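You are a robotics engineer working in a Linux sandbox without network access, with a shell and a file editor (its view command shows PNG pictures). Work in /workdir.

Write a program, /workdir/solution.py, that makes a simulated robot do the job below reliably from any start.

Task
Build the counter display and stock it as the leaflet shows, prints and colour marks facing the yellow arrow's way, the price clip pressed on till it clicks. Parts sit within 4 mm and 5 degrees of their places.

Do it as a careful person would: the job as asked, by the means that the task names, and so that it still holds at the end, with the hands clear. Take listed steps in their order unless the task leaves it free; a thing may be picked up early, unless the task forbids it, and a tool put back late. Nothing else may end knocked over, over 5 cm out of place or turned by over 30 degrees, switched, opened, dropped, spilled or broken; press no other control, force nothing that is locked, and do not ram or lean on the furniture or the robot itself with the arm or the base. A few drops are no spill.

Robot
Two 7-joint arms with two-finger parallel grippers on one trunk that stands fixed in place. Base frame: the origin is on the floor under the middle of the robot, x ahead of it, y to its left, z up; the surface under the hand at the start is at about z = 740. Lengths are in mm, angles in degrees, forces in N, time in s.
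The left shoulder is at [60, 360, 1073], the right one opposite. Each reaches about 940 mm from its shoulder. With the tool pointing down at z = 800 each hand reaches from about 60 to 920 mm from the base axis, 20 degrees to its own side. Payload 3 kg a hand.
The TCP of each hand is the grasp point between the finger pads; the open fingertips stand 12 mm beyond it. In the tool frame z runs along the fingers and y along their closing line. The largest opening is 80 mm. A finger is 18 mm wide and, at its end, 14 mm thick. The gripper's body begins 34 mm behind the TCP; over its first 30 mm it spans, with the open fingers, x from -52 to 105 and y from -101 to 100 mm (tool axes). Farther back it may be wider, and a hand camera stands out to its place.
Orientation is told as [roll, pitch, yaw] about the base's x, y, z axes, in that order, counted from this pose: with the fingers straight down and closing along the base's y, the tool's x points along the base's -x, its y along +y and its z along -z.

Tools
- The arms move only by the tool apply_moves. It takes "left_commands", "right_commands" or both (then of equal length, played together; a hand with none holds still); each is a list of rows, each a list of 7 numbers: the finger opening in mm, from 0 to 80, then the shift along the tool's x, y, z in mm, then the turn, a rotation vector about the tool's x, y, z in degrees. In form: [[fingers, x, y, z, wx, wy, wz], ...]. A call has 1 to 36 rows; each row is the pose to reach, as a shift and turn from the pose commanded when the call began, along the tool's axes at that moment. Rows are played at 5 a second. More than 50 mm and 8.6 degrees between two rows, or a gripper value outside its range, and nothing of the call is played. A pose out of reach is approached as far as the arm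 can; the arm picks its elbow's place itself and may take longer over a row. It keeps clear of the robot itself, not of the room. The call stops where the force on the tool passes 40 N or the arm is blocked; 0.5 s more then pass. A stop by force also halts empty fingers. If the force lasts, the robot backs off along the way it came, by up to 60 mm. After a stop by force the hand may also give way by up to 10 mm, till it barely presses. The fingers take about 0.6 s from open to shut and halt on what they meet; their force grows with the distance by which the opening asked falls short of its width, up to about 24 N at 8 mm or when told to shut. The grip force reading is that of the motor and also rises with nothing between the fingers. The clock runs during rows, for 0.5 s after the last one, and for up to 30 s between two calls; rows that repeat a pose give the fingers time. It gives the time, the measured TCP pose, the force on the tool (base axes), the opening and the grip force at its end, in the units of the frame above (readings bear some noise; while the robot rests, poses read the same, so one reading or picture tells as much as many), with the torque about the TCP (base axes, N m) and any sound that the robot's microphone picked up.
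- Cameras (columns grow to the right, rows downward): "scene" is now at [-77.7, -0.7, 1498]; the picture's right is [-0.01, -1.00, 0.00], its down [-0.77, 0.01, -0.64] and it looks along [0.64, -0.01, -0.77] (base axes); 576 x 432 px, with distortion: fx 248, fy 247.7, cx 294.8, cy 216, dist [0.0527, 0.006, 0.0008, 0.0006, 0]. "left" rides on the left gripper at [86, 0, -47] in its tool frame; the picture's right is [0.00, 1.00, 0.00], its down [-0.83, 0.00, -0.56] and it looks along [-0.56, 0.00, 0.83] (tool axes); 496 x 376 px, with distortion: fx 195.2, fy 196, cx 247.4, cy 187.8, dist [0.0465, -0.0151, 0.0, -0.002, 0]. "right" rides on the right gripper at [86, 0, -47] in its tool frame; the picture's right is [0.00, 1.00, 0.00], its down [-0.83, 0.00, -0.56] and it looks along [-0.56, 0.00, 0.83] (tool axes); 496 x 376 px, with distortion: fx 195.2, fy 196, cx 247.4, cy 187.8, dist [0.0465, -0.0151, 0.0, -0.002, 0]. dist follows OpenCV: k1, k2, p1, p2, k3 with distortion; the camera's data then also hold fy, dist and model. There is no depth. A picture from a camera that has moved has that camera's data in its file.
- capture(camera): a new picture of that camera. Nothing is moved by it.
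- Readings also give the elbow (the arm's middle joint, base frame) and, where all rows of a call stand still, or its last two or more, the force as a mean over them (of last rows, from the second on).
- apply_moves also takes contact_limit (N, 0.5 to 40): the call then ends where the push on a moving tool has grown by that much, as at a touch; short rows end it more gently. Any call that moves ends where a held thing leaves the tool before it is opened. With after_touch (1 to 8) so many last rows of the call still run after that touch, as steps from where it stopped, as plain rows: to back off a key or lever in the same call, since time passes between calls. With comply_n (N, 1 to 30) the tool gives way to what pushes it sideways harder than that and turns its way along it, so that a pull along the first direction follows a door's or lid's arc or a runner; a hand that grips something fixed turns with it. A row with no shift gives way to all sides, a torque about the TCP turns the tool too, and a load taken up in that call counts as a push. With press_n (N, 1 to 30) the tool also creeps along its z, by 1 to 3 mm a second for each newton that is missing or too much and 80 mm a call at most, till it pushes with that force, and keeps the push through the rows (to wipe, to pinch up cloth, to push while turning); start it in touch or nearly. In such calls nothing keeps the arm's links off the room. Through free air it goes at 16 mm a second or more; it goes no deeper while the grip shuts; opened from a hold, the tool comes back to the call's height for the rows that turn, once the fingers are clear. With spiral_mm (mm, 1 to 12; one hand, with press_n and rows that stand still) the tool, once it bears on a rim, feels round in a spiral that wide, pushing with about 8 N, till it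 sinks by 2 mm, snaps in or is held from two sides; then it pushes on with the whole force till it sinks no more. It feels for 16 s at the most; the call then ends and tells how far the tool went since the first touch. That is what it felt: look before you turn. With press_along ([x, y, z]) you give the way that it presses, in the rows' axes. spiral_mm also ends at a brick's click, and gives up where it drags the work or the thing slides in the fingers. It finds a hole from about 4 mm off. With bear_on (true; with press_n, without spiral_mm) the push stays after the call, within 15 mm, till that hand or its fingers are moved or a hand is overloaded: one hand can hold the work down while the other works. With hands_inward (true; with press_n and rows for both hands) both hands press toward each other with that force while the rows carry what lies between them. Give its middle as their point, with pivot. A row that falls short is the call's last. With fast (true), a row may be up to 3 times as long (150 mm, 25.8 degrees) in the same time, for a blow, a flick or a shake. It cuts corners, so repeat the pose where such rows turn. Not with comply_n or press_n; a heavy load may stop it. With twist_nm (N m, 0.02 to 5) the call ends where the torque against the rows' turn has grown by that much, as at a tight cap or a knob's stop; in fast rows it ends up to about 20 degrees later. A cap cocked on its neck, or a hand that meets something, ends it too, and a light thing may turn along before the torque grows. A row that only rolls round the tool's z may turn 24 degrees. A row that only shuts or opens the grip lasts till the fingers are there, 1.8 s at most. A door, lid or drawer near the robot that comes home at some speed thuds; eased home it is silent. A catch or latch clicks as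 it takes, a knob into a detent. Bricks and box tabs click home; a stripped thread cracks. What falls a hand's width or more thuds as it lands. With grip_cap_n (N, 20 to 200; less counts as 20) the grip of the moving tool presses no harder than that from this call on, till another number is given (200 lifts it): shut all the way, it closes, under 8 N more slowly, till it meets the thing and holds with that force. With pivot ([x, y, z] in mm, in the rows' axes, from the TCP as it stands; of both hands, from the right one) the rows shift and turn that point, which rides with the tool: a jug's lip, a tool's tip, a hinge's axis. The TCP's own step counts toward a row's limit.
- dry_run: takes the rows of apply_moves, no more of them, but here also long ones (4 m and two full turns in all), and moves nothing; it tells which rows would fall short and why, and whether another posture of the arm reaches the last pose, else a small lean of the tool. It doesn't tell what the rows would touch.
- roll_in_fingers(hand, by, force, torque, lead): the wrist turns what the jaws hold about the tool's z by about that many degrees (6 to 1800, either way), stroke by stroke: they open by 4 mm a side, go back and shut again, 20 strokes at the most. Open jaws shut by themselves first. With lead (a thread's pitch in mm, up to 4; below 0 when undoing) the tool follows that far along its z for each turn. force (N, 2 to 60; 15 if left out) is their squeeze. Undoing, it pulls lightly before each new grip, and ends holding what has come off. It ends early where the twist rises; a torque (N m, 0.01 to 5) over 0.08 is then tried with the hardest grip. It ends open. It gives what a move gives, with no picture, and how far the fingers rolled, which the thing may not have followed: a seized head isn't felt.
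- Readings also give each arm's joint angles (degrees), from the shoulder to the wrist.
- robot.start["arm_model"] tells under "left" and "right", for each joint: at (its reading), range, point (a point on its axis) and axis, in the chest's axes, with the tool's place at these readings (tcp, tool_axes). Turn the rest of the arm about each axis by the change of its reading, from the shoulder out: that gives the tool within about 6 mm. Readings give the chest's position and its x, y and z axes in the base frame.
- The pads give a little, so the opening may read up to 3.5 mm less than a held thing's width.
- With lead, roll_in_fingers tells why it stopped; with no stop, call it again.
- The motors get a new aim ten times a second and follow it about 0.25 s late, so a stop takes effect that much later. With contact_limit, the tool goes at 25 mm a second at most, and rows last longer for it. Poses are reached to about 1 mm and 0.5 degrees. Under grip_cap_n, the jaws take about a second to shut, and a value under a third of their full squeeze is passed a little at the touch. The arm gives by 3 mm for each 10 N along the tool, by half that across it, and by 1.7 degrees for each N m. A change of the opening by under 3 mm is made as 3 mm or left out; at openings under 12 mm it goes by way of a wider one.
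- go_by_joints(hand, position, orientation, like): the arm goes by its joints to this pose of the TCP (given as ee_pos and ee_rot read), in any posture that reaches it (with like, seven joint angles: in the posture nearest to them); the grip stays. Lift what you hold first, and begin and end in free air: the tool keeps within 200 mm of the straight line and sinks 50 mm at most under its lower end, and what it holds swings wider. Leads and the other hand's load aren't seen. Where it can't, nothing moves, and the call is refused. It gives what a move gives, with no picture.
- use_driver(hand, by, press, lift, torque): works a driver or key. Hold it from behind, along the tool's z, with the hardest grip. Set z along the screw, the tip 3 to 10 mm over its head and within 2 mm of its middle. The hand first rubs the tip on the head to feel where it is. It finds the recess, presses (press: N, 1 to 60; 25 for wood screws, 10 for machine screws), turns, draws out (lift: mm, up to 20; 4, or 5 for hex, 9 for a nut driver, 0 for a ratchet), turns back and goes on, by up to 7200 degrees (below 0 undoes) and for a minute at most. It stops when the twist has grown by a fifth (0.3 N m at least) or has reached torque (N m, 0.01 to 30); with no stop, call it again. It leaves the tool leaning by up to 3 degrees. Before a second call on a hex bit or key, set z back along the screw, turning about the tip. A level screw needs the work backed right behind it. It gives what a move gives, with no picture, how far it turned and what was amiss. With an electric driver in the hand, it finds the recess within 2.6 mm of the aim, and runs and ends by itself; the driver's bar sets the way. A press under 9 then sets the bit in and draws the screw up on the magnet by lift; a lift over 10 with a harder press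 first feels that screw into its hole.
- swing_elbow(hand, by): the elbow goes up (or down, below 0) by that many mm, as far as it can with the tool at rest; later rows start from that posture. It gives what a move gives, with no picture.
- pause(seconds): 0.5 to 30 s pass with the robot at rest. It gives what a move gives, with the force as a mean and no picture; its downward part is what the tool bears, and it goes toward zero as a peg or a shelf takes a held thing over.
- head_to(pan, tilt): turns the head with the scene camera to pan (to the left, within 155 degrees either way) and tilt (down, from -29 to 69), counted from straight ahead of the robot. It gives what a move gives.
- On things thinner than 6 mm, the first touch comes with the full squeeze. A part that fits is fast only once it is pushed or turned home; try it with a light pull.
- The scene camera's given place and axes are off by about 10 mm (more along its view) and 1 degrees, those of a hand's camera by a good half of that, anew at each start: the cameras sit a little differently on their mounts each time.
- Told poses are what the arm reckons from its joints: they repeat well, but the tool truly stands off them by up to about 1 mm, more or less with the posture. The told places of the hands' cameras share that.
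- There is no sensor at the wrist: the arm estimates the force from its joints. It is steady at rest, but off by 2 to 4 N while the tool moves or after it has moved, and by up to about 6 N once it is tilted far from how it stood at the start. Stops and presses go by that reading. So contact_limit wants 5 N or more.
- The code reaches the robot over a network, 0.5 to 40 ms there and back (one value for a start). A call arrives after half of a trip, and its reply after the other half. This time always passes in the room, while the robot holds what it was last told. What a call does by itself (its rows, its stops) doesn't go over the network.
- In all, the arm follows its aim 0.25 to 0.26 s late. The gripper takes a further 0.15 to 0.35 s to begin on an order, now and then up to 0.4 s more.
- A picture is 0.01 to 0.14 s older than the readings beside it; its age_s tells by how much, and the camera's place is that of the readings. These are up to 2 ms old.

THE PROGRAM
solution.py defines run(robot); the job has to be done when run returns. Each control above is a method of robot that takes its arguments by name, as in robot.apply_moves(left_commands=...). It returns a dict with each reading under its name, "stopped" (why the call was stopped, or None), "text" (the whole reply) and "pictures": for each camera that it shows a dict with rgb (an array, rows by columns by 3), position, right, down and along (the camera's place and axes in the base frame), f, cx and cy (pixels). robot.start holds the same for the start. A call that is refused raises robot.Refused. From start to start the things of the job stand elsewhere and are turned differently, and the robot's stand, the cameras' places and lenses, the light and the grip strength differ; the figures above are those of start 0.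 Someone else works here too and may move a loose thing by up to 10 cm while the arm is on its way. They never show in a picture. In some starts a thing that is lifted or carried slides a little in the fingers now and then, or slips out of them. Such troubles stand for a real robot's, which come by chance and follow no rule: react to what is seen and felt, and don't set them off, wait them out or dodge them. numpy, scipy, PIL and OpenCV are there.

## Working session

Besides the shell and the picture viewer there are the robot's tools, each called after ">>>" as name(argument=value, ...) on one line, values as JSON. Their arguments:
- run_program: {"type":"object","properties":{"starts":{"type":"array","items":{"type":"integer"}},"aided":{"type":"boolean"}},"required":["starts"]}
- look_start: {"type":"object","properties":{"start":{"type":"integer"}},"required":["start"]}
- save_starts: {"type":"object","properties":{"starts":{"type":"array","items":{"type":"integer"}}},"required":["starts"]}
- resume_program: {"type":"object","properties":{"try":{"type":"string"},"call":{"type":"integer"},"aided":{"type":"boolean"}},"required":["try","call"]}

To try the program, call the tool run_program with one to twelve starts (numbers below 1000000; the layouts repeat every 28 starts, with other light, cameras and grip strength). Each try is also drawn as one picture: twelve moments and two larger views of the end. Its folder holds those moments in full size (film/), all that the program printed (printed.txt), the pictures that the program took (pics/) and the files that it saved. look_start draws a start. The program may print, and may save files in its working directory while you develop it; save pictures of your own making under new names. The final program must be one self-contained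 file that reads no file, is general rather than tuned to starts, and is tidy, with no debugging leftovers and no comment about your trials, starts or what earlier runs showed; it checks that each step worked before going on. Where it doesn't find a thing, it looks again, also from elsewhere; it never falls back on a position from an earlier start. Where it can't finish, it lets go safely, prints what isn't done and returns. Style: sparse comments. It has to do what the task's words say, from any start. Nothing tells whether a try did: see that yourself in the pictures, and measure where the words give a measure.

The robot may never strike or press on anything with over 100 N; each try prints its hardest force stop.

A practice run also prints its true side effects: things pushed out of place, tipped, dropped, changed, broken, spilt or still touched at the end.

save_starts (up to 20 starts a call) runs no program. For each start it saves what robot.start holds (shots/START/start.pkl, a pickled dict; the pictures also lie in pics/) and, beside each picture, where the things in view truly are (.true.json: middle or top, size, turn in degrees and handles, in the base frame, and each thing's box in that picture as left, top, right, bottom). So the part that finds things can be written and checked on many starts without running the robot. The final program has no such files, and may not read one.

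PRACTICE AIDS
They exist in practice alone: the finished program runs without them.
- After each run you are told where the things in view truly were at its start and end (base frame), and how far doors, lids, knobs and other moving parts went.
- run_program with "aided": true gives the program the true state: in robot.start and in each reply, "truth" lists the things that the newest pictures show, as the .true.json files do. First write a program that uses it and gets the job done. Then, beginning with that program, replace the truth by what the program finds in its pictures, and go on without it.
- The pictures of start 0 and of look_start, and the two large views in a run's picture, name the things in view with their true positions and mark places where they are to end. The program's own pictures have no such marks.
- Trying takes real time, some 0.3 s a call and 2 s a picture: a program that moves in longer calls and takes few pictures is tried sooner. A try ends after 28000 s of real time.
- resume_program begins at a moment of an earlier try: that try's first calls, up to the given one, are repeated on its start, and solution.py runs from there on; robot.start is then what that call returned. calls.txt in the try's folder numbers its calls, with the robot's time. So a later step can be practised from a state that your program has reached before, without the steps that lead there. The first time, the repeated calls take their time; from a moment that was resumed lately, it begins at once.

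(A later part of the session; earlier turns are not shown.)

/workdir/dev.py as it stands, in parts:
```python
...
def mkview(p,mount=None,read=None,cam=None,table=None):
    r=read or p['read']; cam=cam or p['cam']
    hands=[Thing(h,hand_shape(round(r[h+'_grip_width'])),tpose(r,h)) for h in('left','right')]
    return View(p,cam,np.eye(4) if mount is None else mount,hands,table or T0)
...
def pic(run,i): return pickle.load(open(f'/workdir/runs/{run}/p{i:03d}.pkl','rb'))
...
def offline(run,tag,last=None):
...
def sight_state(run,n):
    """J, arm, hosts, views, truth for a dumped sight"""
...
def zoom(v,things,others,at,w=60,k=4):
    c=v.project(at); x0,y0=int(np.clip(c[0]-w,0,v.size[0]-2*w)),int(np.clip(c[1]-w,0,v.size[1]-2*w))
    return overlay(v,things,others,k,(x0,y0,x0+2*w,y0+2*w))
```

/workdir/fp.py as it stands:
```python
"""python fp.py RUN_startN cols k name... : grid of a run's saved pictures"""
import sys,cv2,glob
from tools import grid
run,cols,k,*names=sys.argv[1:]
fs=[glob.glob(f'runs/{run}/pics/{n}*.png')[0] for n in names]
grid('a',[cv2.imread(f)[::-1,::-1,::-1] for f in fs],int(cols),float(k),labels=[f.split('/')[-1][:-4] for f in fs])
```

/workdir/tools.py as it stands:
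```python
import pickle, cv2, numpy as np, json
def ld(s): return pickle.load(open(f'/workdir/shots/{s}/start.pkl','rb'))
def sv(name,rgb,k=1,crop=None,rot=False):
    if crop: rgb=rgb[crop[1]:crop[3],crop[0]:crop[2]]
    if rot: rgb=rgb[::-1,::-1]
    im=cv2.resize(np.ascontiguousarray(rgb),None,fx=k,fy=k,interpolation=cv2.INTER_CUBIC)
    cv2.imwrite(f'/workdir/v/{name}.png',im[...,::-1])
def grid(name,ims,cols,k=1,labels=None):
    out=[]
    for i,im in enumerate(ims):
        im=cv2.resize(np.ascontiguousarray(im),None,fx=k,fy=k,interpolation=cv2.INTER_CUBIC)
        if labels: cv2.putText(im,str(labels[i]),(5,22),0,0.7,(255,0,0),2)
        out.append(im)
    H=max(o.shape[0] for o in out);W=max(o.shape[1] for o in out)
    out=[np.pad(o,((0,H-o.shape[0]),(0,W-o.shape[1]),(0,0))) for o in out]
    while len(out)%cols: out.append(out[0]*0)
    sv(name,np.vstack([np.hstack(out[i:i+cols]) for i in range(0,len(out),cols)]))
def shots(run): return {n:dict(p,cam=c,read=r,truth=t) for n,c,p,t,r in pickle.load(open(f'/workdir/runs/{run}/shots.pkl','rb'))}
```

```bash
cd /workdir && cat src/g_survey.py
```

```text
# ---------------------------------------------------------------- knowing where things are

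RACKED = {'brace': frame(0, -35), 'header': frame(), 'near wing': frame(0, 35, 0, -90), 'far wing': frame(0, 70, 0, -90),
          'topper': frame(-80, -90, 36)}
IN_RACK = {'brace': (2, 0.5, 0, 1, 0, 0.3), 'header': (2, 0.5, 0, 1, 0, 0.3), 'near wing': (0.5, 2, 0, 0, 1, 0.3),
           'far wing': (0.5, 2, 0, 0, 1, 0.3), 'topper': (2, 0.7, 0.4, 1.5, 1.5, 1), 'clip': (3, 0.5, 0.4, 1.5, 0, 0.4)}
ON_FIN = frame(55, -90, 29.5)
HOLES = [(x, -70) for x in (-99, -33, 33, 99)] + [(x, -128) for x in (-112, -56, 0, 56, 112)]
ANYWHERE = (np.array([520.0, 0.0]), 800.0)
OVERVIEWS = [[(455, 230, 0, 14), (455, -230, 0, 14), (480, 90, 70, -4)],
             [(480, -90, -70, -4), (540, 330, 0, 5), (540, -330, 0, 5)],
             [(380, 120, 30, -4), (380, -120, -30, -4), (540, 150, 100, 0)]]
Find = collections.namedtuple('Find', 'merit share support pose')


class Part(Thing):
    """A thing with its telling materials, the ways it can lie and the turns that leave its outline alike."""

    def __init__(self, name, shape, keys=(), rests=((0, 0),), twins=()):
        super().__init__(name, shape, None)
        self.keys, self.rests = keys, lying(shape, *rests)
        self.host = self.play = self.merit = None
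        self.sure, self.askew, self.reviewed, self.examined = True, False, False, False
        self.usual, self.round = shape, name.endswith('serum')
        self.hollow, self.goods = name.endswith(('tier', 'cream', 'lip balm')), name.endswith(tuple(SIZES))
        self.card = name.endswith(('wing', 'brace', 'header'))
        middle = frame(*shape.middle)
        self.twins = [frame()] + [middle @ turn @ inv(middle) for turn in twins]

    @property
    def bearing(self):
        """The heading of its longest axis that lies about level."""
        return heading(self.pose[:, np.argmax((self.shape.high - self.shape.low) * (abs(self.pose[2, :3]) < 0.7))])

    def resting(self, pose):
        return any(abs(pose[2, :3] - rest[2, :3]).max() < 0.1 for rest in self.rests)

    def alike(self, pose):
        """The poses with the same outline as this one in which it can rest."""
        poses = [pose @ twin for twin in self.twins]
        return poses if self.askew else list(filter(self.resting, poses)) or [pose]

    def holding(self, contents, keys):
        """This part and the things in it, each given with its pose in it, as one."""
        if not contents:
            return self
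        return Part('', joined((self.shape, frame()), *((t.shape, pose) for t, pose in contents.items())), keys)

    def freedom(self, scale=1.0):
        """How it may have moved: within its play where something holds it, else along the top it stands on."""
        if self.host:
            return Free([self], np.multiply(self.play, scale))
        return loosely(self, 2 * scale, 1.5 * scale, self.askew)


def all_parts():
    half, flip = frame(yaw=180), frame(pitch=180)
    quarters = [frame(yaw=yaw) for yaw in (90, 180, 270)]
    flat = ON_SIDES[:2]
    parts = [Part('base', base_shape(), ['yellow'], twins=quarters), Part('rack', rack_shape()), Part('tray', tray_shape()),
             Part('leaflet', leaflet_shape()), Part('brace', brace_shape(), ['wood'], flat, [flip]),
             Part('header', header_shape(), ['card'], flat, [half, flip, half @ flip]),
             Part('near wing', wing_shape(), ['teal'], ON_SIDES[2:]), Part('far wing', wing_shape(), ['teal'], ON_SIDES[2:]),
             Part('topper', topper_shape(), ['red'], flat, [frame(pitch=pitch) for pitch in (90, 180, 270)]),
             Part('clip', clip_shape(), ['clip', 'price'], flat, [flip])]
    for kind in STEPS:
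        parts.append(Part(f'{kind} tier', tier_shape(kind), ['white'], twins=[half]))
        turns = {'cream': [half], 'serum': [], 'lip balm': quarters}[kind]
        twins = turns + [flip] + [flip @ turn for turn in turns]
        rests = [(0, 0)] + ON_SIDES[:1 if kind == 'serum' else 4]
        parts += [Part(f'{colour} {kind}', goods_shape(kind, colour), [colour], rests, twins) for colour in POCKETS]
    return {part.name: part for part in parts}


def grid_of(pose, xs, ys, zs):
    return apply(pose, list(itertools.product(xs, ys, zs)))


class Survey(Cell):
    """Finds the things and keeps track of them."""

    def __init__(self, robot):
        super().__init__(robot)
        self.part = all_parts()
        self.base, self.rack, self.tray, self.clip = (self.part[name] for name in ('base', 'rack', 'tray', 'clip'))
        self.header, self.brace = self.part['header'], self.part['brace']
        self.wings = [self.part['near wing'], self.part['far wing']]
        self.tiers = [self.part[f'{kind} tier'] for kind in ('cream', 'lip balm', 'serum')]

    def put(self, thing, pose, host=None, play=None):
        thing.pose, thing.host, thing.play = pose, host, play
        thing.askew = thing.examined = False
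        if thing not in self.things:
            self.things.append(thing)

    def forget(self, *things):
        self.things = [t for t in self.things if t not in things]

    def with_contents(self, thing):
        return [thing] + [t for t in self.things if t.host is thing]

    def freedoms(self, things, scale=1.0):
        """Each thing may move in its own way, and with what holds it."""
        hosts = {t.host or t for t in things}
        return ([on_table(self.with_contents(host), 2 * scale, scale) for host in self.things if host in hosts]
                + [thing.freedom(scale) for thing in things if thing.host or thing.askew])

    def floor(self, places):
        """The height of the table, or of a plate on it, at some places."""
        heights = np.full(len(places), TABLE)
        for thing in (self.rack, self.tray, self.base):
            if thing in self.things:
                local = apply(inv(thing.pose), np.c_[places, heights])[:, :2]
                over = (abs(local - thing.shape.centres[0, :2]) < thing.shape.halves[0, :2] + 7).all(1)
                heights[over] = TABLE + 2 * thing.shape.halves[0, 2]
        return heights

    def rate(self, thing, pose, evidence, rough=True):
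        """Fits a thing from a guess, and tells how well the pictures bear it out."""
        trial = thing.at(pose)
        views = [e.view for e in evidence if e.view.inside(e.view.project(trial.middle), -40)] or [evidence[0].view]
        near = [t for t in self.things if t is not thing
                and np.linalg.norm(t.middle - trial.middle) < t.shape.radius + thing.shape.radius + 120]
        if rough:
            fit(views, [trial], [loosely(trial, 6, 7, thing.askew)], near, (8, 3), 200)
        support, count = fit(views, [trial], [loosely(trial, 1, 1, thing.askew)], near, (2.5,), 0)[trial]
        gained, area = sum(e.gain(trial) for e in evidence)
        return Find(max(gained + 14 * (support - 0.2) * count, 0) * support, gained / (area + 20), support, trial.pose)

    def turnings(self, thing, pose, evidence):
        """How well each way round fits a thing in this place, the best first."""
        return sorted((self.rate(thing, p, evidence, False) for p in thing.alike(pose)), key=lambda find: -find.merit)

    def search(self, thing, evidence, where=ANYWHERE, guesses=(), floor=None):
        """The likeliest pose of a thing."""
        floor = floor or self.floor
        poses = [*guesses, *candidates(evidence, thing.shape, thing.keys, thing.rests, floor, *where)]
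        finds = [self.rate(thing, pose, evidence) for pose in poses]
        for number, find in enumerate(finds[len(guesses):], len(guesses)):
            trial = thing.at(find.pose)
            sunk = floor(trial.middle[None, :2])[0] - trial.corners[:, 2].min()
            if abs(sunk) > 2:
                ray = trial.middle - evidence[0].eye
                finds[number] = max(find._replace(merit=0.8 * find.merit), self.rate(
                    thing, shifted(find.pose, ray * sunk / min(ray[2], -30)), evidence), key=lambda find: find.merit)
        finds.sort(key=lambda find: -find.merit)
        finds = [turned for find in finds[:2] for turned in self.turnings(thing, find.pose, evidence)]
        log('  search',thing.name,sorted([(int(f.merit),round(float(f.support),2)) for f in finds])[::-1][:4])
        return max(finds, key=lambda find: find.merit, default=Find(0, 0, 0, None))

    def weigh(self, thing, find):
        """A find counts for less as it floats or is sunk in something; only upright goods stand in holes."""
        gap = gap_between(blocks_of([thing.at(find.pose)]), self.obstacles(thing))
        in_hole = thing.goods and find.pose[2, 2] > 0.99 and -14 < gap < 0
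        return find if in_hole else find._replace(merit=find.merit * np.clip(1.12 - abs(gap) / 18, 0, 1))

    def search_tumbled(self, thing, evidence, where, guesses):
        """The likeliest pose of a thing that may lie in any way, as long as it rests on something."""
        def weighed(finds):
            return sorted((self.weigh(thing, find) for find in finds), key=lambda find: -find.merit)

        thing.askew = True
        poses = [*guesses, *candidates(evidence, thing.shape, thing.keys, thing.rests, self.floor, *where, True)]
        finds = weighed([self.rate(thing, pose, evidence) for pose in poses])
        finds = weighed([self.rate(thing, pose, evidence) for find in finds[:2] for pose in thing.alike(find.pose)])
        log('  tumbled',thing.name,[(int(f.merit),round(float(f.support),2)) for f in finds][:4])
        return max(finds, key=lambda find: find.merit, default=Find(0, 0, 0, None))

    def find(self, thing, evidence, where=ANYWHERE, guesses=(), fallen=False):
        """Finds a thing in some views. One that may have fallen is taken to lie askew if that fits plainly better."""
        thing.askew = False
        found = flat = self.search(thing, evidence, where, () if fallen else guesses)
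        if fallen:
            flat = self.weigh(thing, flat) if flat.merit else flat
            tumbled = self.search_tumbled(thing, evidence, where, guesses)
            found = tumbled if tumbled.merit > 1.2 * flat.merit else flat
        share = max(found.share, 0.21) if thing in self.wings else found.share
        if found.support < 0.3 or found.support + share < 0.55 or found.merit < 150:
            return False
        log('  found',thing.name,'%.0f %.2f %.2f'%found[:3],pstr(found.pose),'askew'*(found is not flat))
        self.put(thing, found.pose)
        thing.askew, thing.merit = found is not flat, found.merit
        self.turn_right(thing, evidence)
        for e in evidence:
            e.gain(thing, keep=True)
        return True

    def tell_apart(self, tiers, views):
        """Tiers differ only by their pockets: gives each of their places to the kind that fits it best."""
        places = [tier.pose for tier in tiers]
        self.forget(*tiers)
        best = {}
        for i, place in enumerate(places):
            evidence = self.evidence(views, place[:3, 3], 2)
            best.update({(tier, i): self.turnings(tier, place, evidence)[0] for tier in tiers})
            log('  kinds',[int(best[t,i].merit) for t in tiers])
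        order = max(itertools.permutations(range(len(tiers))),
                    key=lambda order: sum(best[pair].merit for pair in zip(tiers, order)))
        for pair in zip(tiers, order):
            self.put(pair[0], best[pair].pose)
            pair[0].sure = True

    def find_furniture(self, views):
        """The table, the base, the racks and the leaflet, roughly."""
        self.things, self.table = [], table_outline(views)
        for view in views:
            view.table = self.table
        tiers = {tier: frame(0, 66 * i) for i, tier in enumerate(self.tiers)}
        cards = {self.part[name]: pose for name, pose in RACKED.items()}
        for thing, contents, keys in ((self.tray, tiers, ['wood']), (self.base, {}, []),
                                      (self.rack, cards, ['red', 'plate', 'teal', 'wood'])):
            whole = thing.holding(contents, keys)
            best = max((self.search(whole, [Evidence(view, self.things)], floor=lambda xy: np.full(len(xy), TABLE))
                        for view in views), key=lambda find: find.merit)
            if best.support < 0.28 or best.merit < 900:
                return False
            self.put(thing, best.pose)
            for part, pose in contents.items():
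                self.put(part, thing.pose @ pose, *((thing, IN_RACK[part.name]) if thing is self.rack else ()))
        self.bench.pose = frame(*self.tray.pose[:2, 3] - [228, 0], TABLE)
        self.table = ConvexHull(np.maximum(self.table.points, [self.tray.pose[0, 3] - 208, -np.inf]))
        for view in views:
            view.table = self.table
        self.find_leaflet(views)
        return True

    def find_leaflet(self, views):
        """Its foot is a long line that faces the robot, with paper behind it and none before it or past its ends."""
        leaflet = self.part['leaflet']
        along = np.linspace(-200, 200, 13)
        paper = [(x, y, 5 + 1.684 * y) for x in along for y in (5, 40)]
        bare = [(x, -12, 0) for x in along] + [(x, y, 5 + 1.684 * y) for x in (-228, 228) for y in (5, 20, 40)]
        weights = np.r_[np.full(len(paper), 1 / len(paper)), np.full(len(bare), -1 / len(bare))]
        places = np.mgrid[500:1100:8, -700:700:16, TABLE:TABLE + 1].reshape(3, -1).T
        found = []
        for view in views:
            evidence = Evidence(view, self.things)
            pale = agreement(evidence.seen, logarithm(0.8 * PALETTE[MATERIAL['paper']])) * (evidence.known < 0.4)
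            pale = np.where(evidence.depth > 0, pale, 0.3)
            for yaw in range(-129, -50, 3):
                pixels = view.project(places[:, None] + apply(frame(yaw=yaw), paper + bare))
                scores = np.where(view.inside(pixels), pale[evidence.cells(pixels)], 0.3) @ weights
                found.append((scores.max(), view, frame(*places[scores.argmax()], yaw)))
        _, view, pose = max(found, key=lambda f: f[0])
        self.put(leaflet, pose @ frame(0, 0, 5, roll=-30.7))
        r=fit([view], [leaflet], [on_table([leaflet], 8, 2, pose[:3, 3])], self.things)
        log('leaflet %.2f %.2f'%(_,r[leaflet][0]),pstr(leaflet.pose))

    def locate(self, view):
        """Fits a view to the base from several guesses, as a base that is off along its walls still fits them."""
        base, start, finds = self.base, view.pose, []
        for shift in ((0, 0), (18, 0), (-18, 0), (0, 18), (0, -18)):
            view.pose = shifted(start, base.pose[:3, :2] @ shift)
            support, _ = fit([view], [base], [Free([view], [7, 7, 9, 0.7, 0.7, 0.7])], self.things, (18, 7, 3), 1500)[base]
            finds.append((support + crosswise([view], [base], self.things), view.pose))
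        view.pose = max(finds, key=lambda find: find[0])[1]

    def mount_roughly(self, arm, views):
        """Finds how a hand's camera sits on its mount, from views of the base at different turns of the wrist."""
        base = self.base
        self.turn_right(base, [Evidence(view, [t for t in self.things if t is not base]) for view in views])
        start = base.pose
        for view in views:
            self.locate(view)

        def misses(values):
            about = start @ frame(values[6], values[7], 0, values[8]) @ inv(start)
            errors = [untwist(inv(view.told @ twist(values[:6])) @ about @ view.pose) for view in views]
            return np.r_[(np.array(errors) * [1, 1, 1, 4, 4, 4]).ravel(),
                         values * [0.1, 0.1, 0.1, 1.5, 1.5, 1.5, 0.1, 0.1, 0.2]]

        values = least_squares(misses, np.zeros(9), loss='soft_l1').x
        log('mount',arm.name,values,abs(misses(values)).max().round(1))
        base.pose = start @ frame(values[6], values[7], 0, values[8])
        arm.mount = twist(values[:6])
        for view in views:
            view.pose = view.told @ arm.mount

    def mount_finely(self, views):
        """Fits both cameras' mounts and the larger things together. Gives how well the base and the rack fit."""
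        things = [t for t in self.things if t.name != 'leaflet']
        for thing in (self.rack, self.tray):
            group = self.with_contents(thing)
            fit(views, group, [on_table(group, 7, 1.5)], self.things, (12, 4))
        mounts = [Free([v for v in views if v.camera == arm.name], [2, 2, 2, 0.5, 0.5, 0.5]) for arm in self.arms]
        wobbles = [Free([view], [0.25, 0.25, 0.25, 0.04, 0.04, 0.04]) for view in views]
        supports = fit(views, things, mounts + wobbles + self.freedoms(things), self.things, (4, 3, 2.5), 0)
        for arm, free in zip(self.arms, mounts):
            arm.mount = arm.mount @ twist(free.value)
            log('mount',arm.name,untwist(arm.mount),free.value)
        log(' '.join('%s %.2f'%(t.name,supports[t][0]) for t in things),pstr(self.base.pose))
        return min(supports[self.base][0], supports[self.rack][0])

    def find_tiers(self, views):
        guesses = [tier.pose for tier in self.tiers]
        self.forget(*self.tiers)
        evidence = self.evidence(views, self.tray.middle)
        return [tier for tier in self.tiers if self.find(tier, evidence, guesses=guesses)]

    def find_small_parts(self, views):
        """The clip and the goods."""
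        on_fin = self.rack.pose @ ON_FIN
        self.find(self.clip, self.evidence(views, on_fin[:3, 3]), (self.rack.middle, 350), [on_fin])
        if self.clip in self.things and self.clip.pose[2, 2] > 0.9:
            self.put(self.clip, self.clip.pose, self.rack, IN_RACK['clip'])
        evidence = self.evidence(views, apply(self.tray.pose, [70, -100, 40]))
        goods = [self.part[f'{colour} {kind}'] for kind in ('cream', 'serum', 'lip balm') for colour in POCKETS]
        for thing in goods * 2:
            if thing not in self.things:
                holes = [thing.at(self.tray.pose @ frame(x, y)) for x, y in HOLES]
                hole = max(holes, key=lambda trial: sum(e.gain(trial)[0] for e in evidence))
                self.find(thing, evidence, guesses=[hole.pose])

    def evidence(self, views, place, count=3):
        """What the views that best show a place have to tell."""
        def remoteness(view):
            pixel = view.project(place)
            return np.linalg.norm(view.pose[:3, 3] - place) + np.linalg.norm(pixel - view.centre)

        return [Evidence(view, self.things) for view in sorted(views, key=remoteness)[:count]]

    def turn_right(self, thing, evidence):
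        """Turns a thing the way round that fits best, and notes whether that is beyond doubt."""
        gains = sorted(((sum(e.gain(thing.at(pose))[0] for e in evidence), pose) for pose in thing.alike(thing.pose)),
                       key=lambda option: -option[0])
        log('  turns',thing.name,[int(g[0]) for g in gains[:4]])
        thing.pose = gains[0][1]
        thing.sure = len(gains) < 2 or gains[0][0] - gains[1][0] > 30 + 0.01 * gains[0][0]

    def examine(self, thing, earlier=()):
        """Looks closely at a loose thing, from more sides till it is plain which way round it lies."""
        arm = self.free_arm(thing.middle)
        along = thing.bearing + 180 * (abs(wrap(thing.bearing - heading(thing.middle - arm.shoulder))) > 90)
        views, askew = [], thing.askew
        for turn in (0, 180, 90, -90):
            views.append(self.look(arm, thing.corners, 110 + thing.shape.radius, dip=45,
                                   azimuth=along + turn + 55 * (thing.name in RACKED)))
            if askew and len(views) < 2:
                continue
            self.forget(thing)
            evidence = [Evidence(view, self.things) for view in [*views, *earlier]]
            if not self.find(thing, evidence, (thing.middle, 130), [thing.pose], askew or bool(earlier)):
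                raise Moved(thing, 'is not where it was')
            if thing.sure:
                break
        thing.sure = thing.examined = True

    def free_arm(self, place):
        arm = self.left if place[1] > 0 else self.right
        return self.other(arm) if arm.held else arm

    def review(self, thing):
        """Two close views of the faces of a thing that stands upright."""
        arm = self.free_arm(thing.middle)
        ahead = heading(thing.pose[:, (thing.shape.high - thing.shape.low)[:2].argmin()])
        return [self.look(arm, thing.corners, 130 + thing.shape.radius, azimuth=ahead + turn, dip=40, either=True)
                for turn in (-30, 30)]

    def still_there(self, thing):
        """Whether a second look shows a thing in what holds it, or the base where it was."""
        things, views = [thing, thing.host] if thing.host else self.with_contents(thing), self.review(thing)
        support, _ = fit(views, things, self.freedoms([thing], 1.5), self.things, (8, 3))[thing]
        log('  still there',thing.name,'%.2f %.2f'%(support,crosswise(views, things, self.things)))
        thing.reviewed = support > 0.35 if thing.host else crosswise(views, things, self.things) > 0.3
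        return thing.reviewed

    def check_base(self, views):
        """A base that was moved along its walls still fits them, so its edges have to fit both ways."""
        display = [t.at(t.pose) for t in self.with_contents(self.base)]
        others = [t for t in self.things if self.base not in (t, t.host)]
        log('  cross %.2f'%crosswise(views, display, others))
        if not self.base.reviewed and crosswise(views, display, others) < 0.17:
            fit(views, display, [on_table(display, 1, 0.5)], others, (5, 3))
            if crosswise(views, display, others) < 0.2:
                raise Moved(self.base, 'is not where it was')

    def scan(self, place, height):
        """Two views of the table around a place, from above whatever of this height may be there."""
        arm, views, area = self.free_arm(place), [], frame(*place, TABLE)
        unknown = Thing('unknown', Shape([box(-150, 150, -150, 150, 0, height, 'white')]), area)
        for turn in (-45, 45):
            try:
                views.append(self.look(arm, grid_of(area, (-120, 0, 120), (-120, 0, 120), [20]), 260, dip=68,
                                       azimuth=heading(place - arm.shoulder[:2]) + turn, keep_off=[unknown]))
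            except Trouble:
                continue
        return views

    def landings(self, thing):
        """How a thing may stand after a fall straight down: on or in what lies under it, upright or leaning."""
        foot = frame(*thing.middle[:2], thing.corners[:, 2].min(), thing.bearing)
        floor = at_height(foot, self.floor(thing.middle[None, :2])[0])
        return [raised(floor, lift) @ frame(roll=lean) @ inv(foot) @ thing.pose
                for lift in (0, 16, 36) for lean in (0, 5, -5, 12, -12, 24, -24)]

    def look_for(self, thing):
        """Searches around where a thing was last seen, then all over the table. A faint likeness is tried last."""
        if (thing.host or thing is self.base) and thing in self.things and self.still_there(thing):
            return
        places, guesses = ([], []) if thing.pose is None else ([thing.middle[:2]], self.landings(thing))
        rest = [self.tray.pose[:2, 3] + shift for shift in itertools.product((-60, 200), range(-250, 751, 250))]
        places += sorted(rest, key=lambda place: np.linalg.norm(place - (places or rest)[0]))
        contents = {t: inv(thing.pose) @ t.pose for t in self.things if t.host is thing}
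        whole = thing.holding(contents, ['yellow', 'teal'])
        self.forget(thing)
        finds = []
        for count, place in enumerate(places, 1):
            views = self.scan(place, max(110, whole.shape.high[2] + 5))
            fallen = thing is not self.base and len(views) > 1
            self.forget(*contents)
            evidence = [Evidence(view, self.things) for view in views]
            if views and self.find(whole, evidence, (place, 230), guesses * (fallen and count < 4), fallen):
                finds.append((whole.merit, whole.pose, whole.askew, views))
                finds.sort(key=lambda find: find[0])
                self.forget(whole)
            self.things += contents
            while finds and (finds[-1][0] > 700 or count in (4, len(places))):
                _, pose, askew, views = finds.pop()
                self.put(thing, pose)
                thing.askew = askew
                for t, within_it in contents.items():
                    self.put(t, pose @ within_it, thing, t.play)
                try:
                    return None if thing is self.base and whole.sure else self.examine(thing, views)
                except (Moved, Trouble):
                    self.forget(thing)
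        raise Trouble(f'the {thing.name} is not to be seen')

    def overview(self):
        """Views from high above, as many as it takes to find the furniture."""
        views = []
        for places in OVERVIEWS:
            for x, y, yaw, pitch in places:
                arm = self.left if y > 0 else self.right
                self.travel(arm, tool(x, y, 1120, yaw, pitch))
                views.append(self.picture(arm))
            if self.find_furniture(views):
                return views
        raise Trouble('the base, the rack or the tray is not to be seen')

    def close_views(self, swing):
        """Views of the base from all round, of the rack and of the tray, from above any goods that may be there."""
        views, unknown = [], Part('goods', Shape([box(-150, 330, -260, 170, 0, 95, 'white')]))
        for arm in self.arms:
            self.put(unknown, self.tray.pose)
            ahead = heading(self.base.middle - arm.shoulder) + swing
            near = [self.look(arm, grid_of(self.base.pose, (-110, 0, 110), (-100, 0, 100), [38]), 230,
                              azimuth=ahead + turn * arm.side, dip=dip) for turn, dip in ((60, 62), (-30, 75), (-120, 62))]
            views += near
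            if arm is self.left:
                cards = np.vstack([grid_of(self.rack.pose, (-120, 0, 120), [y], [z])
                                   for y, z in ((-170, 0), (-125, 1), (-60, 1), (-35, 56), (0, 100))])
                views += [self.look(arm, cards, 230, azimuth=heading(self.rack.pose[:, 0]) + turn, dip=dip)
                          for turn, dip in ((60, 55), (0, 75))]
            else:
                for xs, ys, azimuth, dip in (((-120, 120), (0, 132), 0, 75), ((-120, 250), (-200, 0), 0, 70),
                                             ((0, 250), (-200, 100), 80, 60)):
                    views.append(self.look(arm, grid_of(self.tray.pose, xs, ys, [100]), 220, azimuth=azimuth, dip=dip))
            self.forget(unknown)
            self.mount_roughly(arm, near)
        return views

    def survey(self):
        """Finds all things; it begins again where the views do not agree with each other."""
        for arm in self.arms:
            self.move(arm, at_height(arm.aim, max(arm.aim[2, 3], 1125)))
        for swing, least in ((0, 0.42), (20, 0.38), (-20, 0.3)):
            self.overviews = self.overview()
            views = self.overviews + self.close_views(swing)
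            for view in views:
                view.pose = view.told @ (self.left if view.camera == 'left' else self.right).mount
            tiers = self.find_tiers(views)
            if self.mount_finely(views) > least:
                self.tell_apart(tiers, views)
                self.find_small_parts(views)
                return
        raise Trouble('the views do not agree with each other')
```

```bash
cd /workdir && python fp.py 048_start132 3 1.3 022 026 052 055 059 066 && cat dev.py | head -90 && sed -n 60,70p src/b_models.py
```

```text
import warnings; warnings.filterwarnings('ignore','Gimbal')
import glob, pickle, time, json
from tools import sv, grid, shots, ld
for f in sorted(glob.glob('/workdir/src/[a-y]_*.py')): exec(compile(open(f).read(),f,'exec'))
np.set_printoptions(precision=2,suppress=True,linewidth=170)
T0=ConvexHull(rectangle(200,1000,-750,750))
def tpose(r,h): return frame(*r[h+'_ee_pos'],*r[h+'_ee_rot'][::-1])@DOWN
def mkview(p,mount=None,read=None,cam=None,table=None):
    r=read or p['read']; cam=cam or p['cam']
    hands=[Thing(h,hand_shape(round(r[h+'_grip_width'])),tpose(r,h)) for h in('left','right')]
    return View(p,cam,np.eye(4) if mount is None else mount,hands,table or T0)
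def overlay(v,things,others=(),k=2,crop=None,flip=True):
    e=Edges(v,things,[o for o in others if o not in things],3,2.0)
    im=cv2.resize(np.clip(v.image,0,255).astype('u1'),None,fx=k,fy=k,interpolation=cv2.INTER_CUBIC)
    m=(e.strength*np.exp(-.5*(e.place/.8)**2)).max(1,initial=0)
    for p,q in zip(e.pixels,m): cv2.circle(im,tuple(int(round(c)) for c in (p+.5)*k-.5),0 if k<3 else 1,(0,255,0) if q>.3 else (255,0,0),-1)
    if crop is not None: im=im[int(crop[1]*k):int(crop[3]*k),int(crop[0]*k):int(crop[2]*k)]
    return im[::-1,::-1] if flip and v.camera!='scene' else im
def render(v,things):
    px=np.mgrid[0:v.size[1],0:v.size[0]].reshape(2,-1).T[:,::-1].astype(float)
    d,o,m,f=cast(v.pose[:3,3],v.rays(px),things+v.hands)
    return shade(m,f).reshape(v.size[1],v.size[0],3).astype('u1'),m.reshape(v.size[::-1]),f[:,2].reshape(v.size[::-1])
def pstr(P):
    r=Rotation.from_matrix(P[:3,:3]).as_euler('xyz',degrees=True)
    return '(%.1f %.1f %.1f | yaw %.2f p %.2f r %.2f)'%(*P[:3,3],r[2],r[1],r[0])
def fitdims(builder,kw,things,views,others,iters=3,prior=1.5):
    """fit builder's keyword dims given poses"""
    kw=dict(kw); names=list(kw)
    for it in range(iters):
        sh=[builder(i,**kw) for i in range(len(things))]
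        for t,s in zip(things,sh): t.shape=s
        sets=[Edges(v,things,[o for o in others if o not in things],4,2.5) for v in views]
        J=[]
        alt=[[builder(i,**dict(kw,**{n:kw[n]+ (.002 if abs(kw[n])<1 and kw[n]!=0 else .05)})) for i in range(len(things))] for n in names]
        for e in sets:
            j=np.zeros((len(e.owner),len(names)))
            for i,t in enumerate(things):
                r=e.owner==i
                for k in range(len(names)):
                    en=alt[k][i].ends[e.edge[r]]; P=en[:,0]+e.share[r,None]*(en[:,1]-en[:,0])
                    j[r,k]=((e.view.project(apply(t.pose,P))-e.pixels[r])*e.normal[r]).sum(1)/.05*prior
            J.append(j)
        st,m,inf=settle(np.vstack(J),np.vstack([e.strength for e in sets]),np.vstack([e.place for e in sets]),np.zeros(len(names)),np.zeros(len(names)),3)
        for n,s in zip(names,st): kw[n]+=s*prior*(.04 if abs(kw[n])<1 and kw[n]!=0 else 1)
    for i,t in enumerate(things): t.shape=builder(i,**kw)
    print(things[0].name,', '.join('%s=%.2f(%.2f)'%(n,kw[n],s) for n,s in zip(names,np.sqrt(np.diag(np.linalg.inv(inf)))*prior)),'match %.2f'%m.mean())
    return kw
def defaults(f):
    import inspect
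    return {k:p.default for k,p in inspect.signature(f).parameters.items() if p.default is not inspect._empty}
LOG=[]
def log(*a): LOG.append(' '.join(map(str,a)))
class Fake:
    class Refused(Exception): pass
    def __init__(s,st): s.start=st
    def dry_run(s,**k): return {'text':''}
def truth(s): return json.load(open(f'/workdir/shots/{s%28}/pics/000_scene.true.json'))['things']
def off(P,mid,T,name):
    c=[t for t in T if t['name']==name]; m=apply(P,mid)
    if not c: return None
    t=min(c,key=lambda t:np.linalg.norm(m-t['centre'])); return np.r_[m-t['centre'],wrap(heading(P[:,0])-t['yaw'])]
def pics(run): return [pickle.load(open(f,'rb')) for f in sorted(glob.glob(f'/workdir/runs/{run}/p[0-9]*.pkl'))]
def pic(run,i): return pickle.load(open(f'/workdir/runs/{run}/p{i:03d}.pkl','rb'))
def show(run,idx,cols=4,k=.7,name='a'): grid(name,[pic(run,i)['rgb'][::-1,::-1] for i in idx],cols,k,labels=list(idx))

def offline(run,tag,last=None):
    run=sorted(glob.glob(f'/workdir/runs/{run}*'))[0]
    st=pickle.load(open(f'{run}/state_{tag}.pkl','rb')); s0=ld(0)
    start={**s0,**st.get('last',{}),**(last or {})}
    J=Job(Fake(start))
    for n,p,h,pl,*su in st['things']: J.put(J.part[n],p,h and J.part[h],pl); J.part[n].askew=(su+[False,False])[1]
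    L=J.part['leaflet']
    if L.pose[2,2]>.99: L.pose=L.pose@frame(0,0,5,roll=-30.7)
    for a,s in zip(J.arms,st['arms']): a.mount,a.camera,a.asked,a.aim,a.moves=s
    for a,(n,g,w) in zip(J.arms,st.get('held',[])): a.held,a.grip,a.width=n and J.part[n],g,w
    J.overviews=[]; J.table=st.get('table',J.table); J.bench.pose=frame(*J.tray.pose[:2,3]-[228,0],TABLE); J.table=ConvexHull(np.maximum(J.table.points,[J.tray.pose[0,3]-208,-np.inf]))
    for a,(im,p) in zip(J.arms,st['over']):
        v=View(s0['pictures'][a.name],a.name,np.eye(4),[],J.table); v.image,v.pose=im,p; J.overviews.append(v)
    return J
def sight_state(run,n):
    """J, arm, hosts, views, truth for a dumped sight"""
    run=sorted(glob.glob(f'/workdir/runs/{run}*'))[0]; d=pickle.load(open(f'{run}/sight_{n:03d}.pkl','rb')); J=offline(run.split('/')[-1],0); J.things=[]
    for nm,p,h,pl in d['things']: J.put(J.part[nm],p,h and J.part[h],pl)
    arm=getattr(J,d['arm']); views=[]
    for a,p,j in zip(J.arms,d['poses'],d['joints']): a.pose,a.joints=p,j
    arm.held,arm.grip=J.part[d['held']],d['grip']
    if abs(d['shape']-1).max()>1e-6: arm.held.shape=joined((arm.held.usual,np.diag([*d['shape'],1])))
    for i in range(n-d['nv'],n):
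        p=pickle.load(open(f'{run}/p{i:03d}.pkl','rb'))
        for a in J.arms: a.opening=p['read'][a.name+'_grip_width']
                  (-21, 21, face, face + thick, -21, 21), (-w, w, face, back, foot, roof)])


def clip_shape(w=55.0, face=-5.3, back=5.3, plate=3.1, lip=3.1, roof=3.0, drop=23.5, short=14.5):
    return Shape([box(-w, w, face, face + plate, -drop, 0, 'clip'), box(-w, w, face + plate, back - lip, -roof, 0, 'clip'),
                  box(-w, w, back - lip, back, -short, 0, 'clip'),
                  decal(rectangle(2 - w, w - 2, 2 - drop, -2), 1, face, 'price'),
                  *(decal(rectangle(x - 1.1, x + 1.1, -16, -8), 1, face, 'ink', 2) for x in (-32.8, -26.0, 12.6, 24.2))])


def tier_shape(kind, w=123.4, d=23.0, h=26.0, play=0.8, mark=24.0, band=-17.3, slot=2.8, long=10.6):
```

View /workdir/v/a.png

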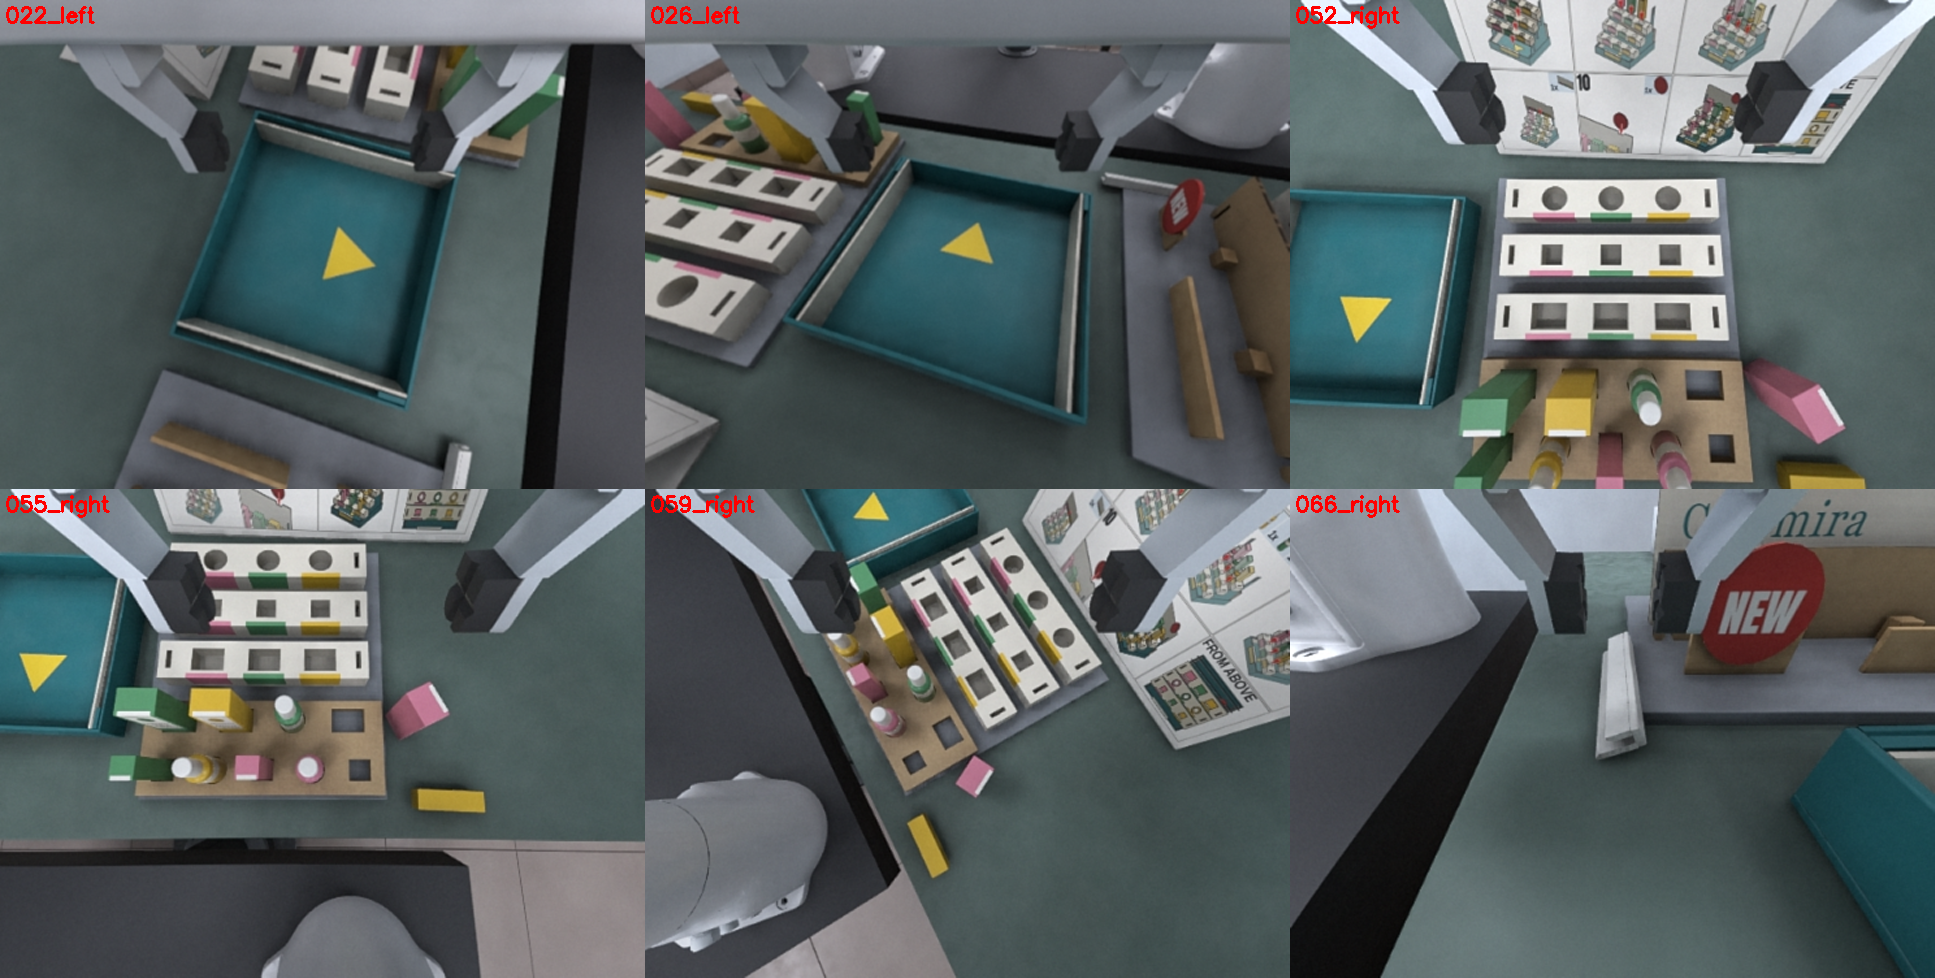

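```bash
cd /workdir && ls runs/048_start132/p0[0-2]*.pkl | tr '\n' ' '; sed -n 90,140p dev.py; python - <<'E'
from dev import *
for i in range(12,22):
    p=pic('048_start132',i); print(i,p['cam'],p['read'][p['cam']+'_ee_pos'],p['read'][p['cam']+'_ee_rot'],p['read'][p['cam']+'_grip_width'])
E
```

```text
runs/048_start132/p000.pkl runs/048_start132/p001.pkl runs/048_start132/p002.pkl runs/048_start132/p003.pkl runs/048_start132/p004.pkl runs/048_start132/p005.pkl runs/048_start132/p006.pkl runs/048_start132/p007.pkl runs/048_start132/p008.pkl runs/048_start132/p009.pkl runs/048_start132/p010.pkl runs/048_start132/p011.pkl runs/048_start132/p012.pkl runs/048_start132/p013.pkl runs/048_start132/p014.pkl runs/048_start132/p015.pkl runs/048_start132/p016.pkl runs/048_start132/p017.pkl runs/048_start132/p018.pkl runs/048_start132/p019.pkl runs/048_start132/p020.pkl runs/048_start132/p021.pkl runs/048_start132/p022.pkl runs/048_start132/p023.pkl runs/048_start132/p024.pkl runs/048_start132/p025.pkl runs/048_start132/p026.pkl runs/048_start132/p027.pkl runs/048_start132/p028.pkl runs/048_start132/p029.pkl         for a in J.arms: a.opening=p['read'][a.name+'_grip_width']
        a=getattr(J,p['cam']); o=J.other(a); views.append(View(p,a.name,a.mount,[a.hand(),o.hand(),o.forearm(o.joints)],J.table))
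    return J,arm,[J.part[h] for h in d['hosts']],views,p['truth'],d
def zoom(v,things,others,at,w=60,k=4):
    c=v.project(at); x0,y0=int(np.clip(c[0]-w,0,v.size[0]-2*w)),int(np.clip(c[1]-w,0,v.size[1]-2*w))
    return overlay(v,things,others,k,(x0,y0,x0+2*w,y0+2*w))
12 right [314.2, -332.0, 987.1] [0.0, 24.0, 0.0] 80.0
13 right [350.3, -379.6, 1031.1] [0.3, 24.0, 60.2] 80.0
14 right [254.0, 183.3, 807.0] [0.0, -14.8, 86.4] 22.5
15 left [581.4, 28.2, 1035.2] [45.7, -10.6, -169.7] 25.5
16 right [542.2, -28.6, 1012.6] [46.1, -10.5, 10.0] 14.3
17 right [476.8, -9.5, 907.7] [-0.2, -36.2, 165.0] 79.8
18 left [314.8, 34.1, 818.8] [0.0, -14.9, -92.4] 10.3
19 right [476.7, -9.3, 907.8] [-0.2, -36.2, 165.0] 79.8
20 left [316.2, 34.4, 817.6] [0.1, -14.7, -92.0] 10.3
21 right [476.7, -9.5, 907.8] [-0.2, -36.2, 165.0] 79.8
```

```bash
cd /workdir && python - <<'E'
from dev import *
J=offline('048_start132',0)
ims=[]
for i in (6,7,14):
    p=pic('048_start132',i); a=getattr(J,p['cam']); v=mkview(p,a.mount,table=J.table)
    ims.append(zoom(v,[J.clip],J.things,J.clip.middle,60,4))
print([t for t in pic('048_start132',14)['truth'] if 'price' in t['name'] or 'clip' in t['name']])
for n in (17,19,21):
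    K,arm,hosts,views,tr,d=sight_state('048_start132',n)
    K.clip.pose=d['after']['clip']
    for v in views: ims.append(zoom(v,[K.clip],K.things,K.clip.middle,60,4))
grid('a',ims,3,1)
E
```

```text
Traceback (most recent call last):
  File "<stdin>", line 7, in <module>
TypeError: 'NoneType' object is not iterable
```

View /workdir/v/a.png

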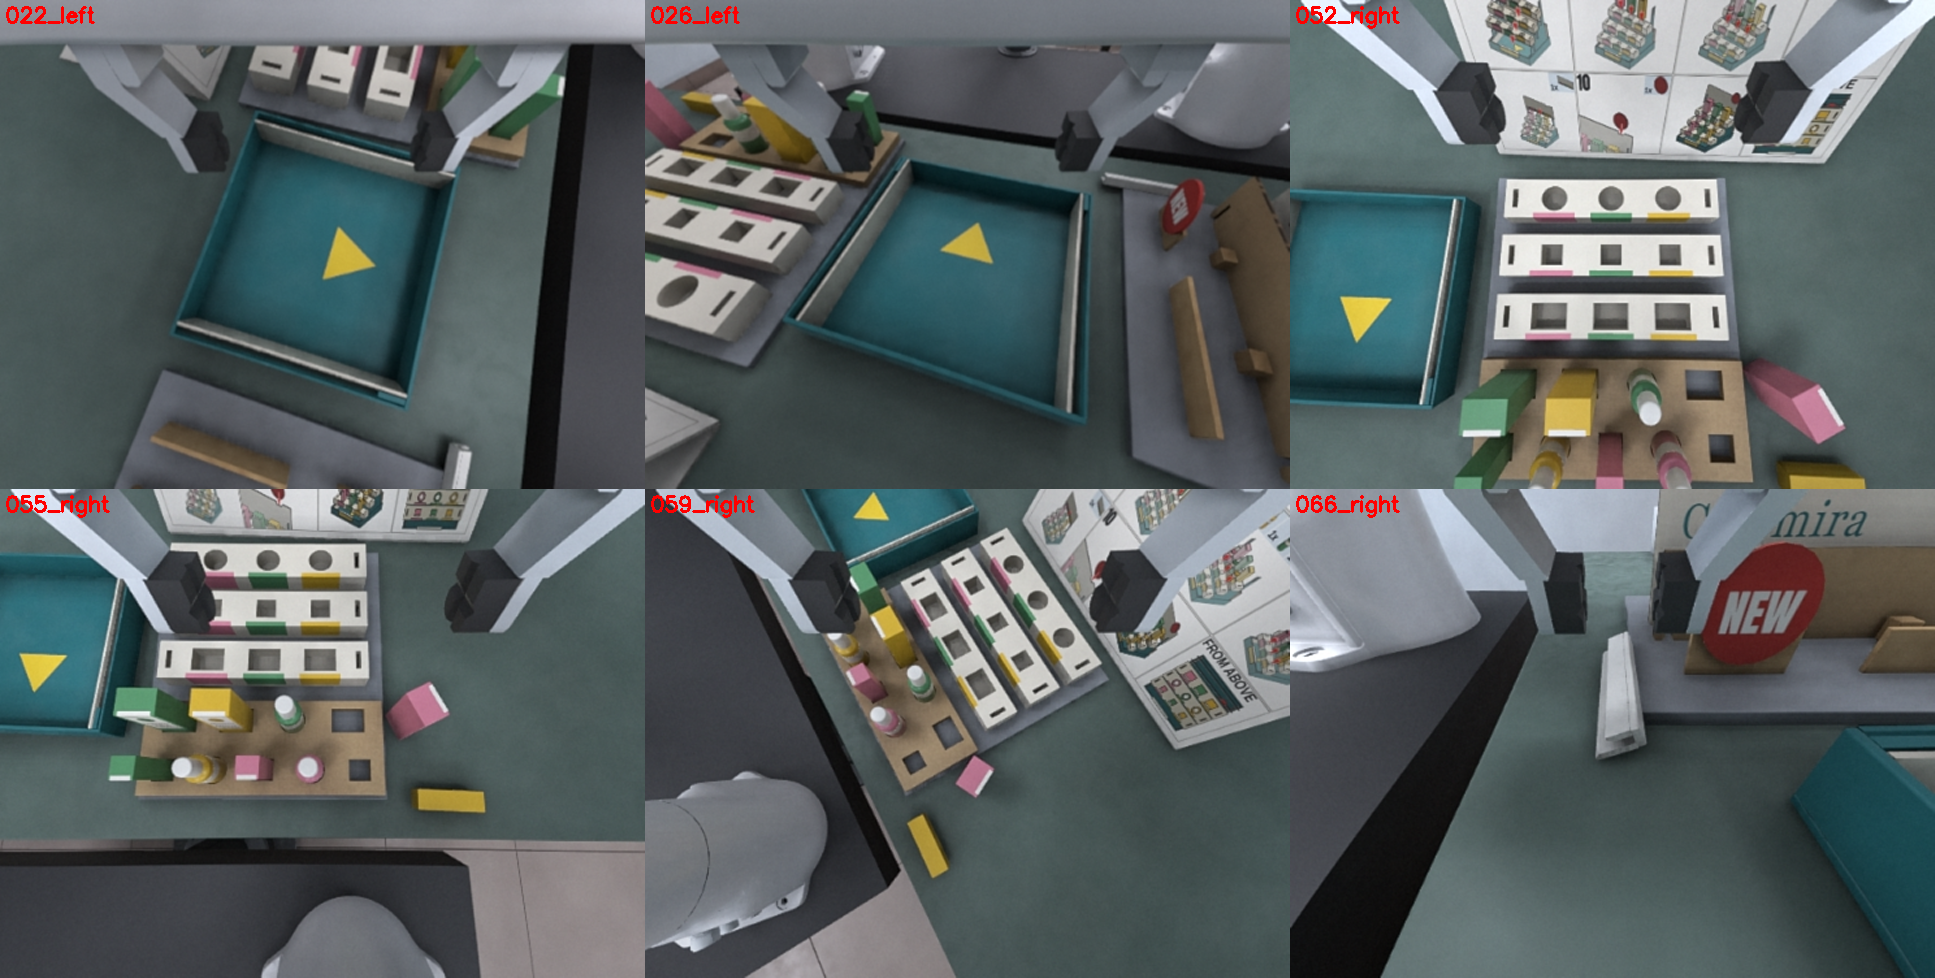

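```bash
cd /workdir && python - <<'E'
from dev import *
J=offline('048_start132',0)
ims=[]
for i in (6,7,14):
    p=pic('048_start132',i); a=getattr(J,p['cam']); v=mkview(p,a.mount,table=J.table)
    ims.append(zoom(v,[J.clip],J.things,J.clip.middle,50,4))
for n in (17,19,21):
    K,arm,hosts,views,tr,d=sight_state('048_start132',n)
    K.clip.pose=d['after']['clip']
    for v in views: ims.append(zoom(v,[K.clip],K.things,K.clip.middle,50,4))
grid('a',ims,3,1)
E
```

```text
(no output)
```

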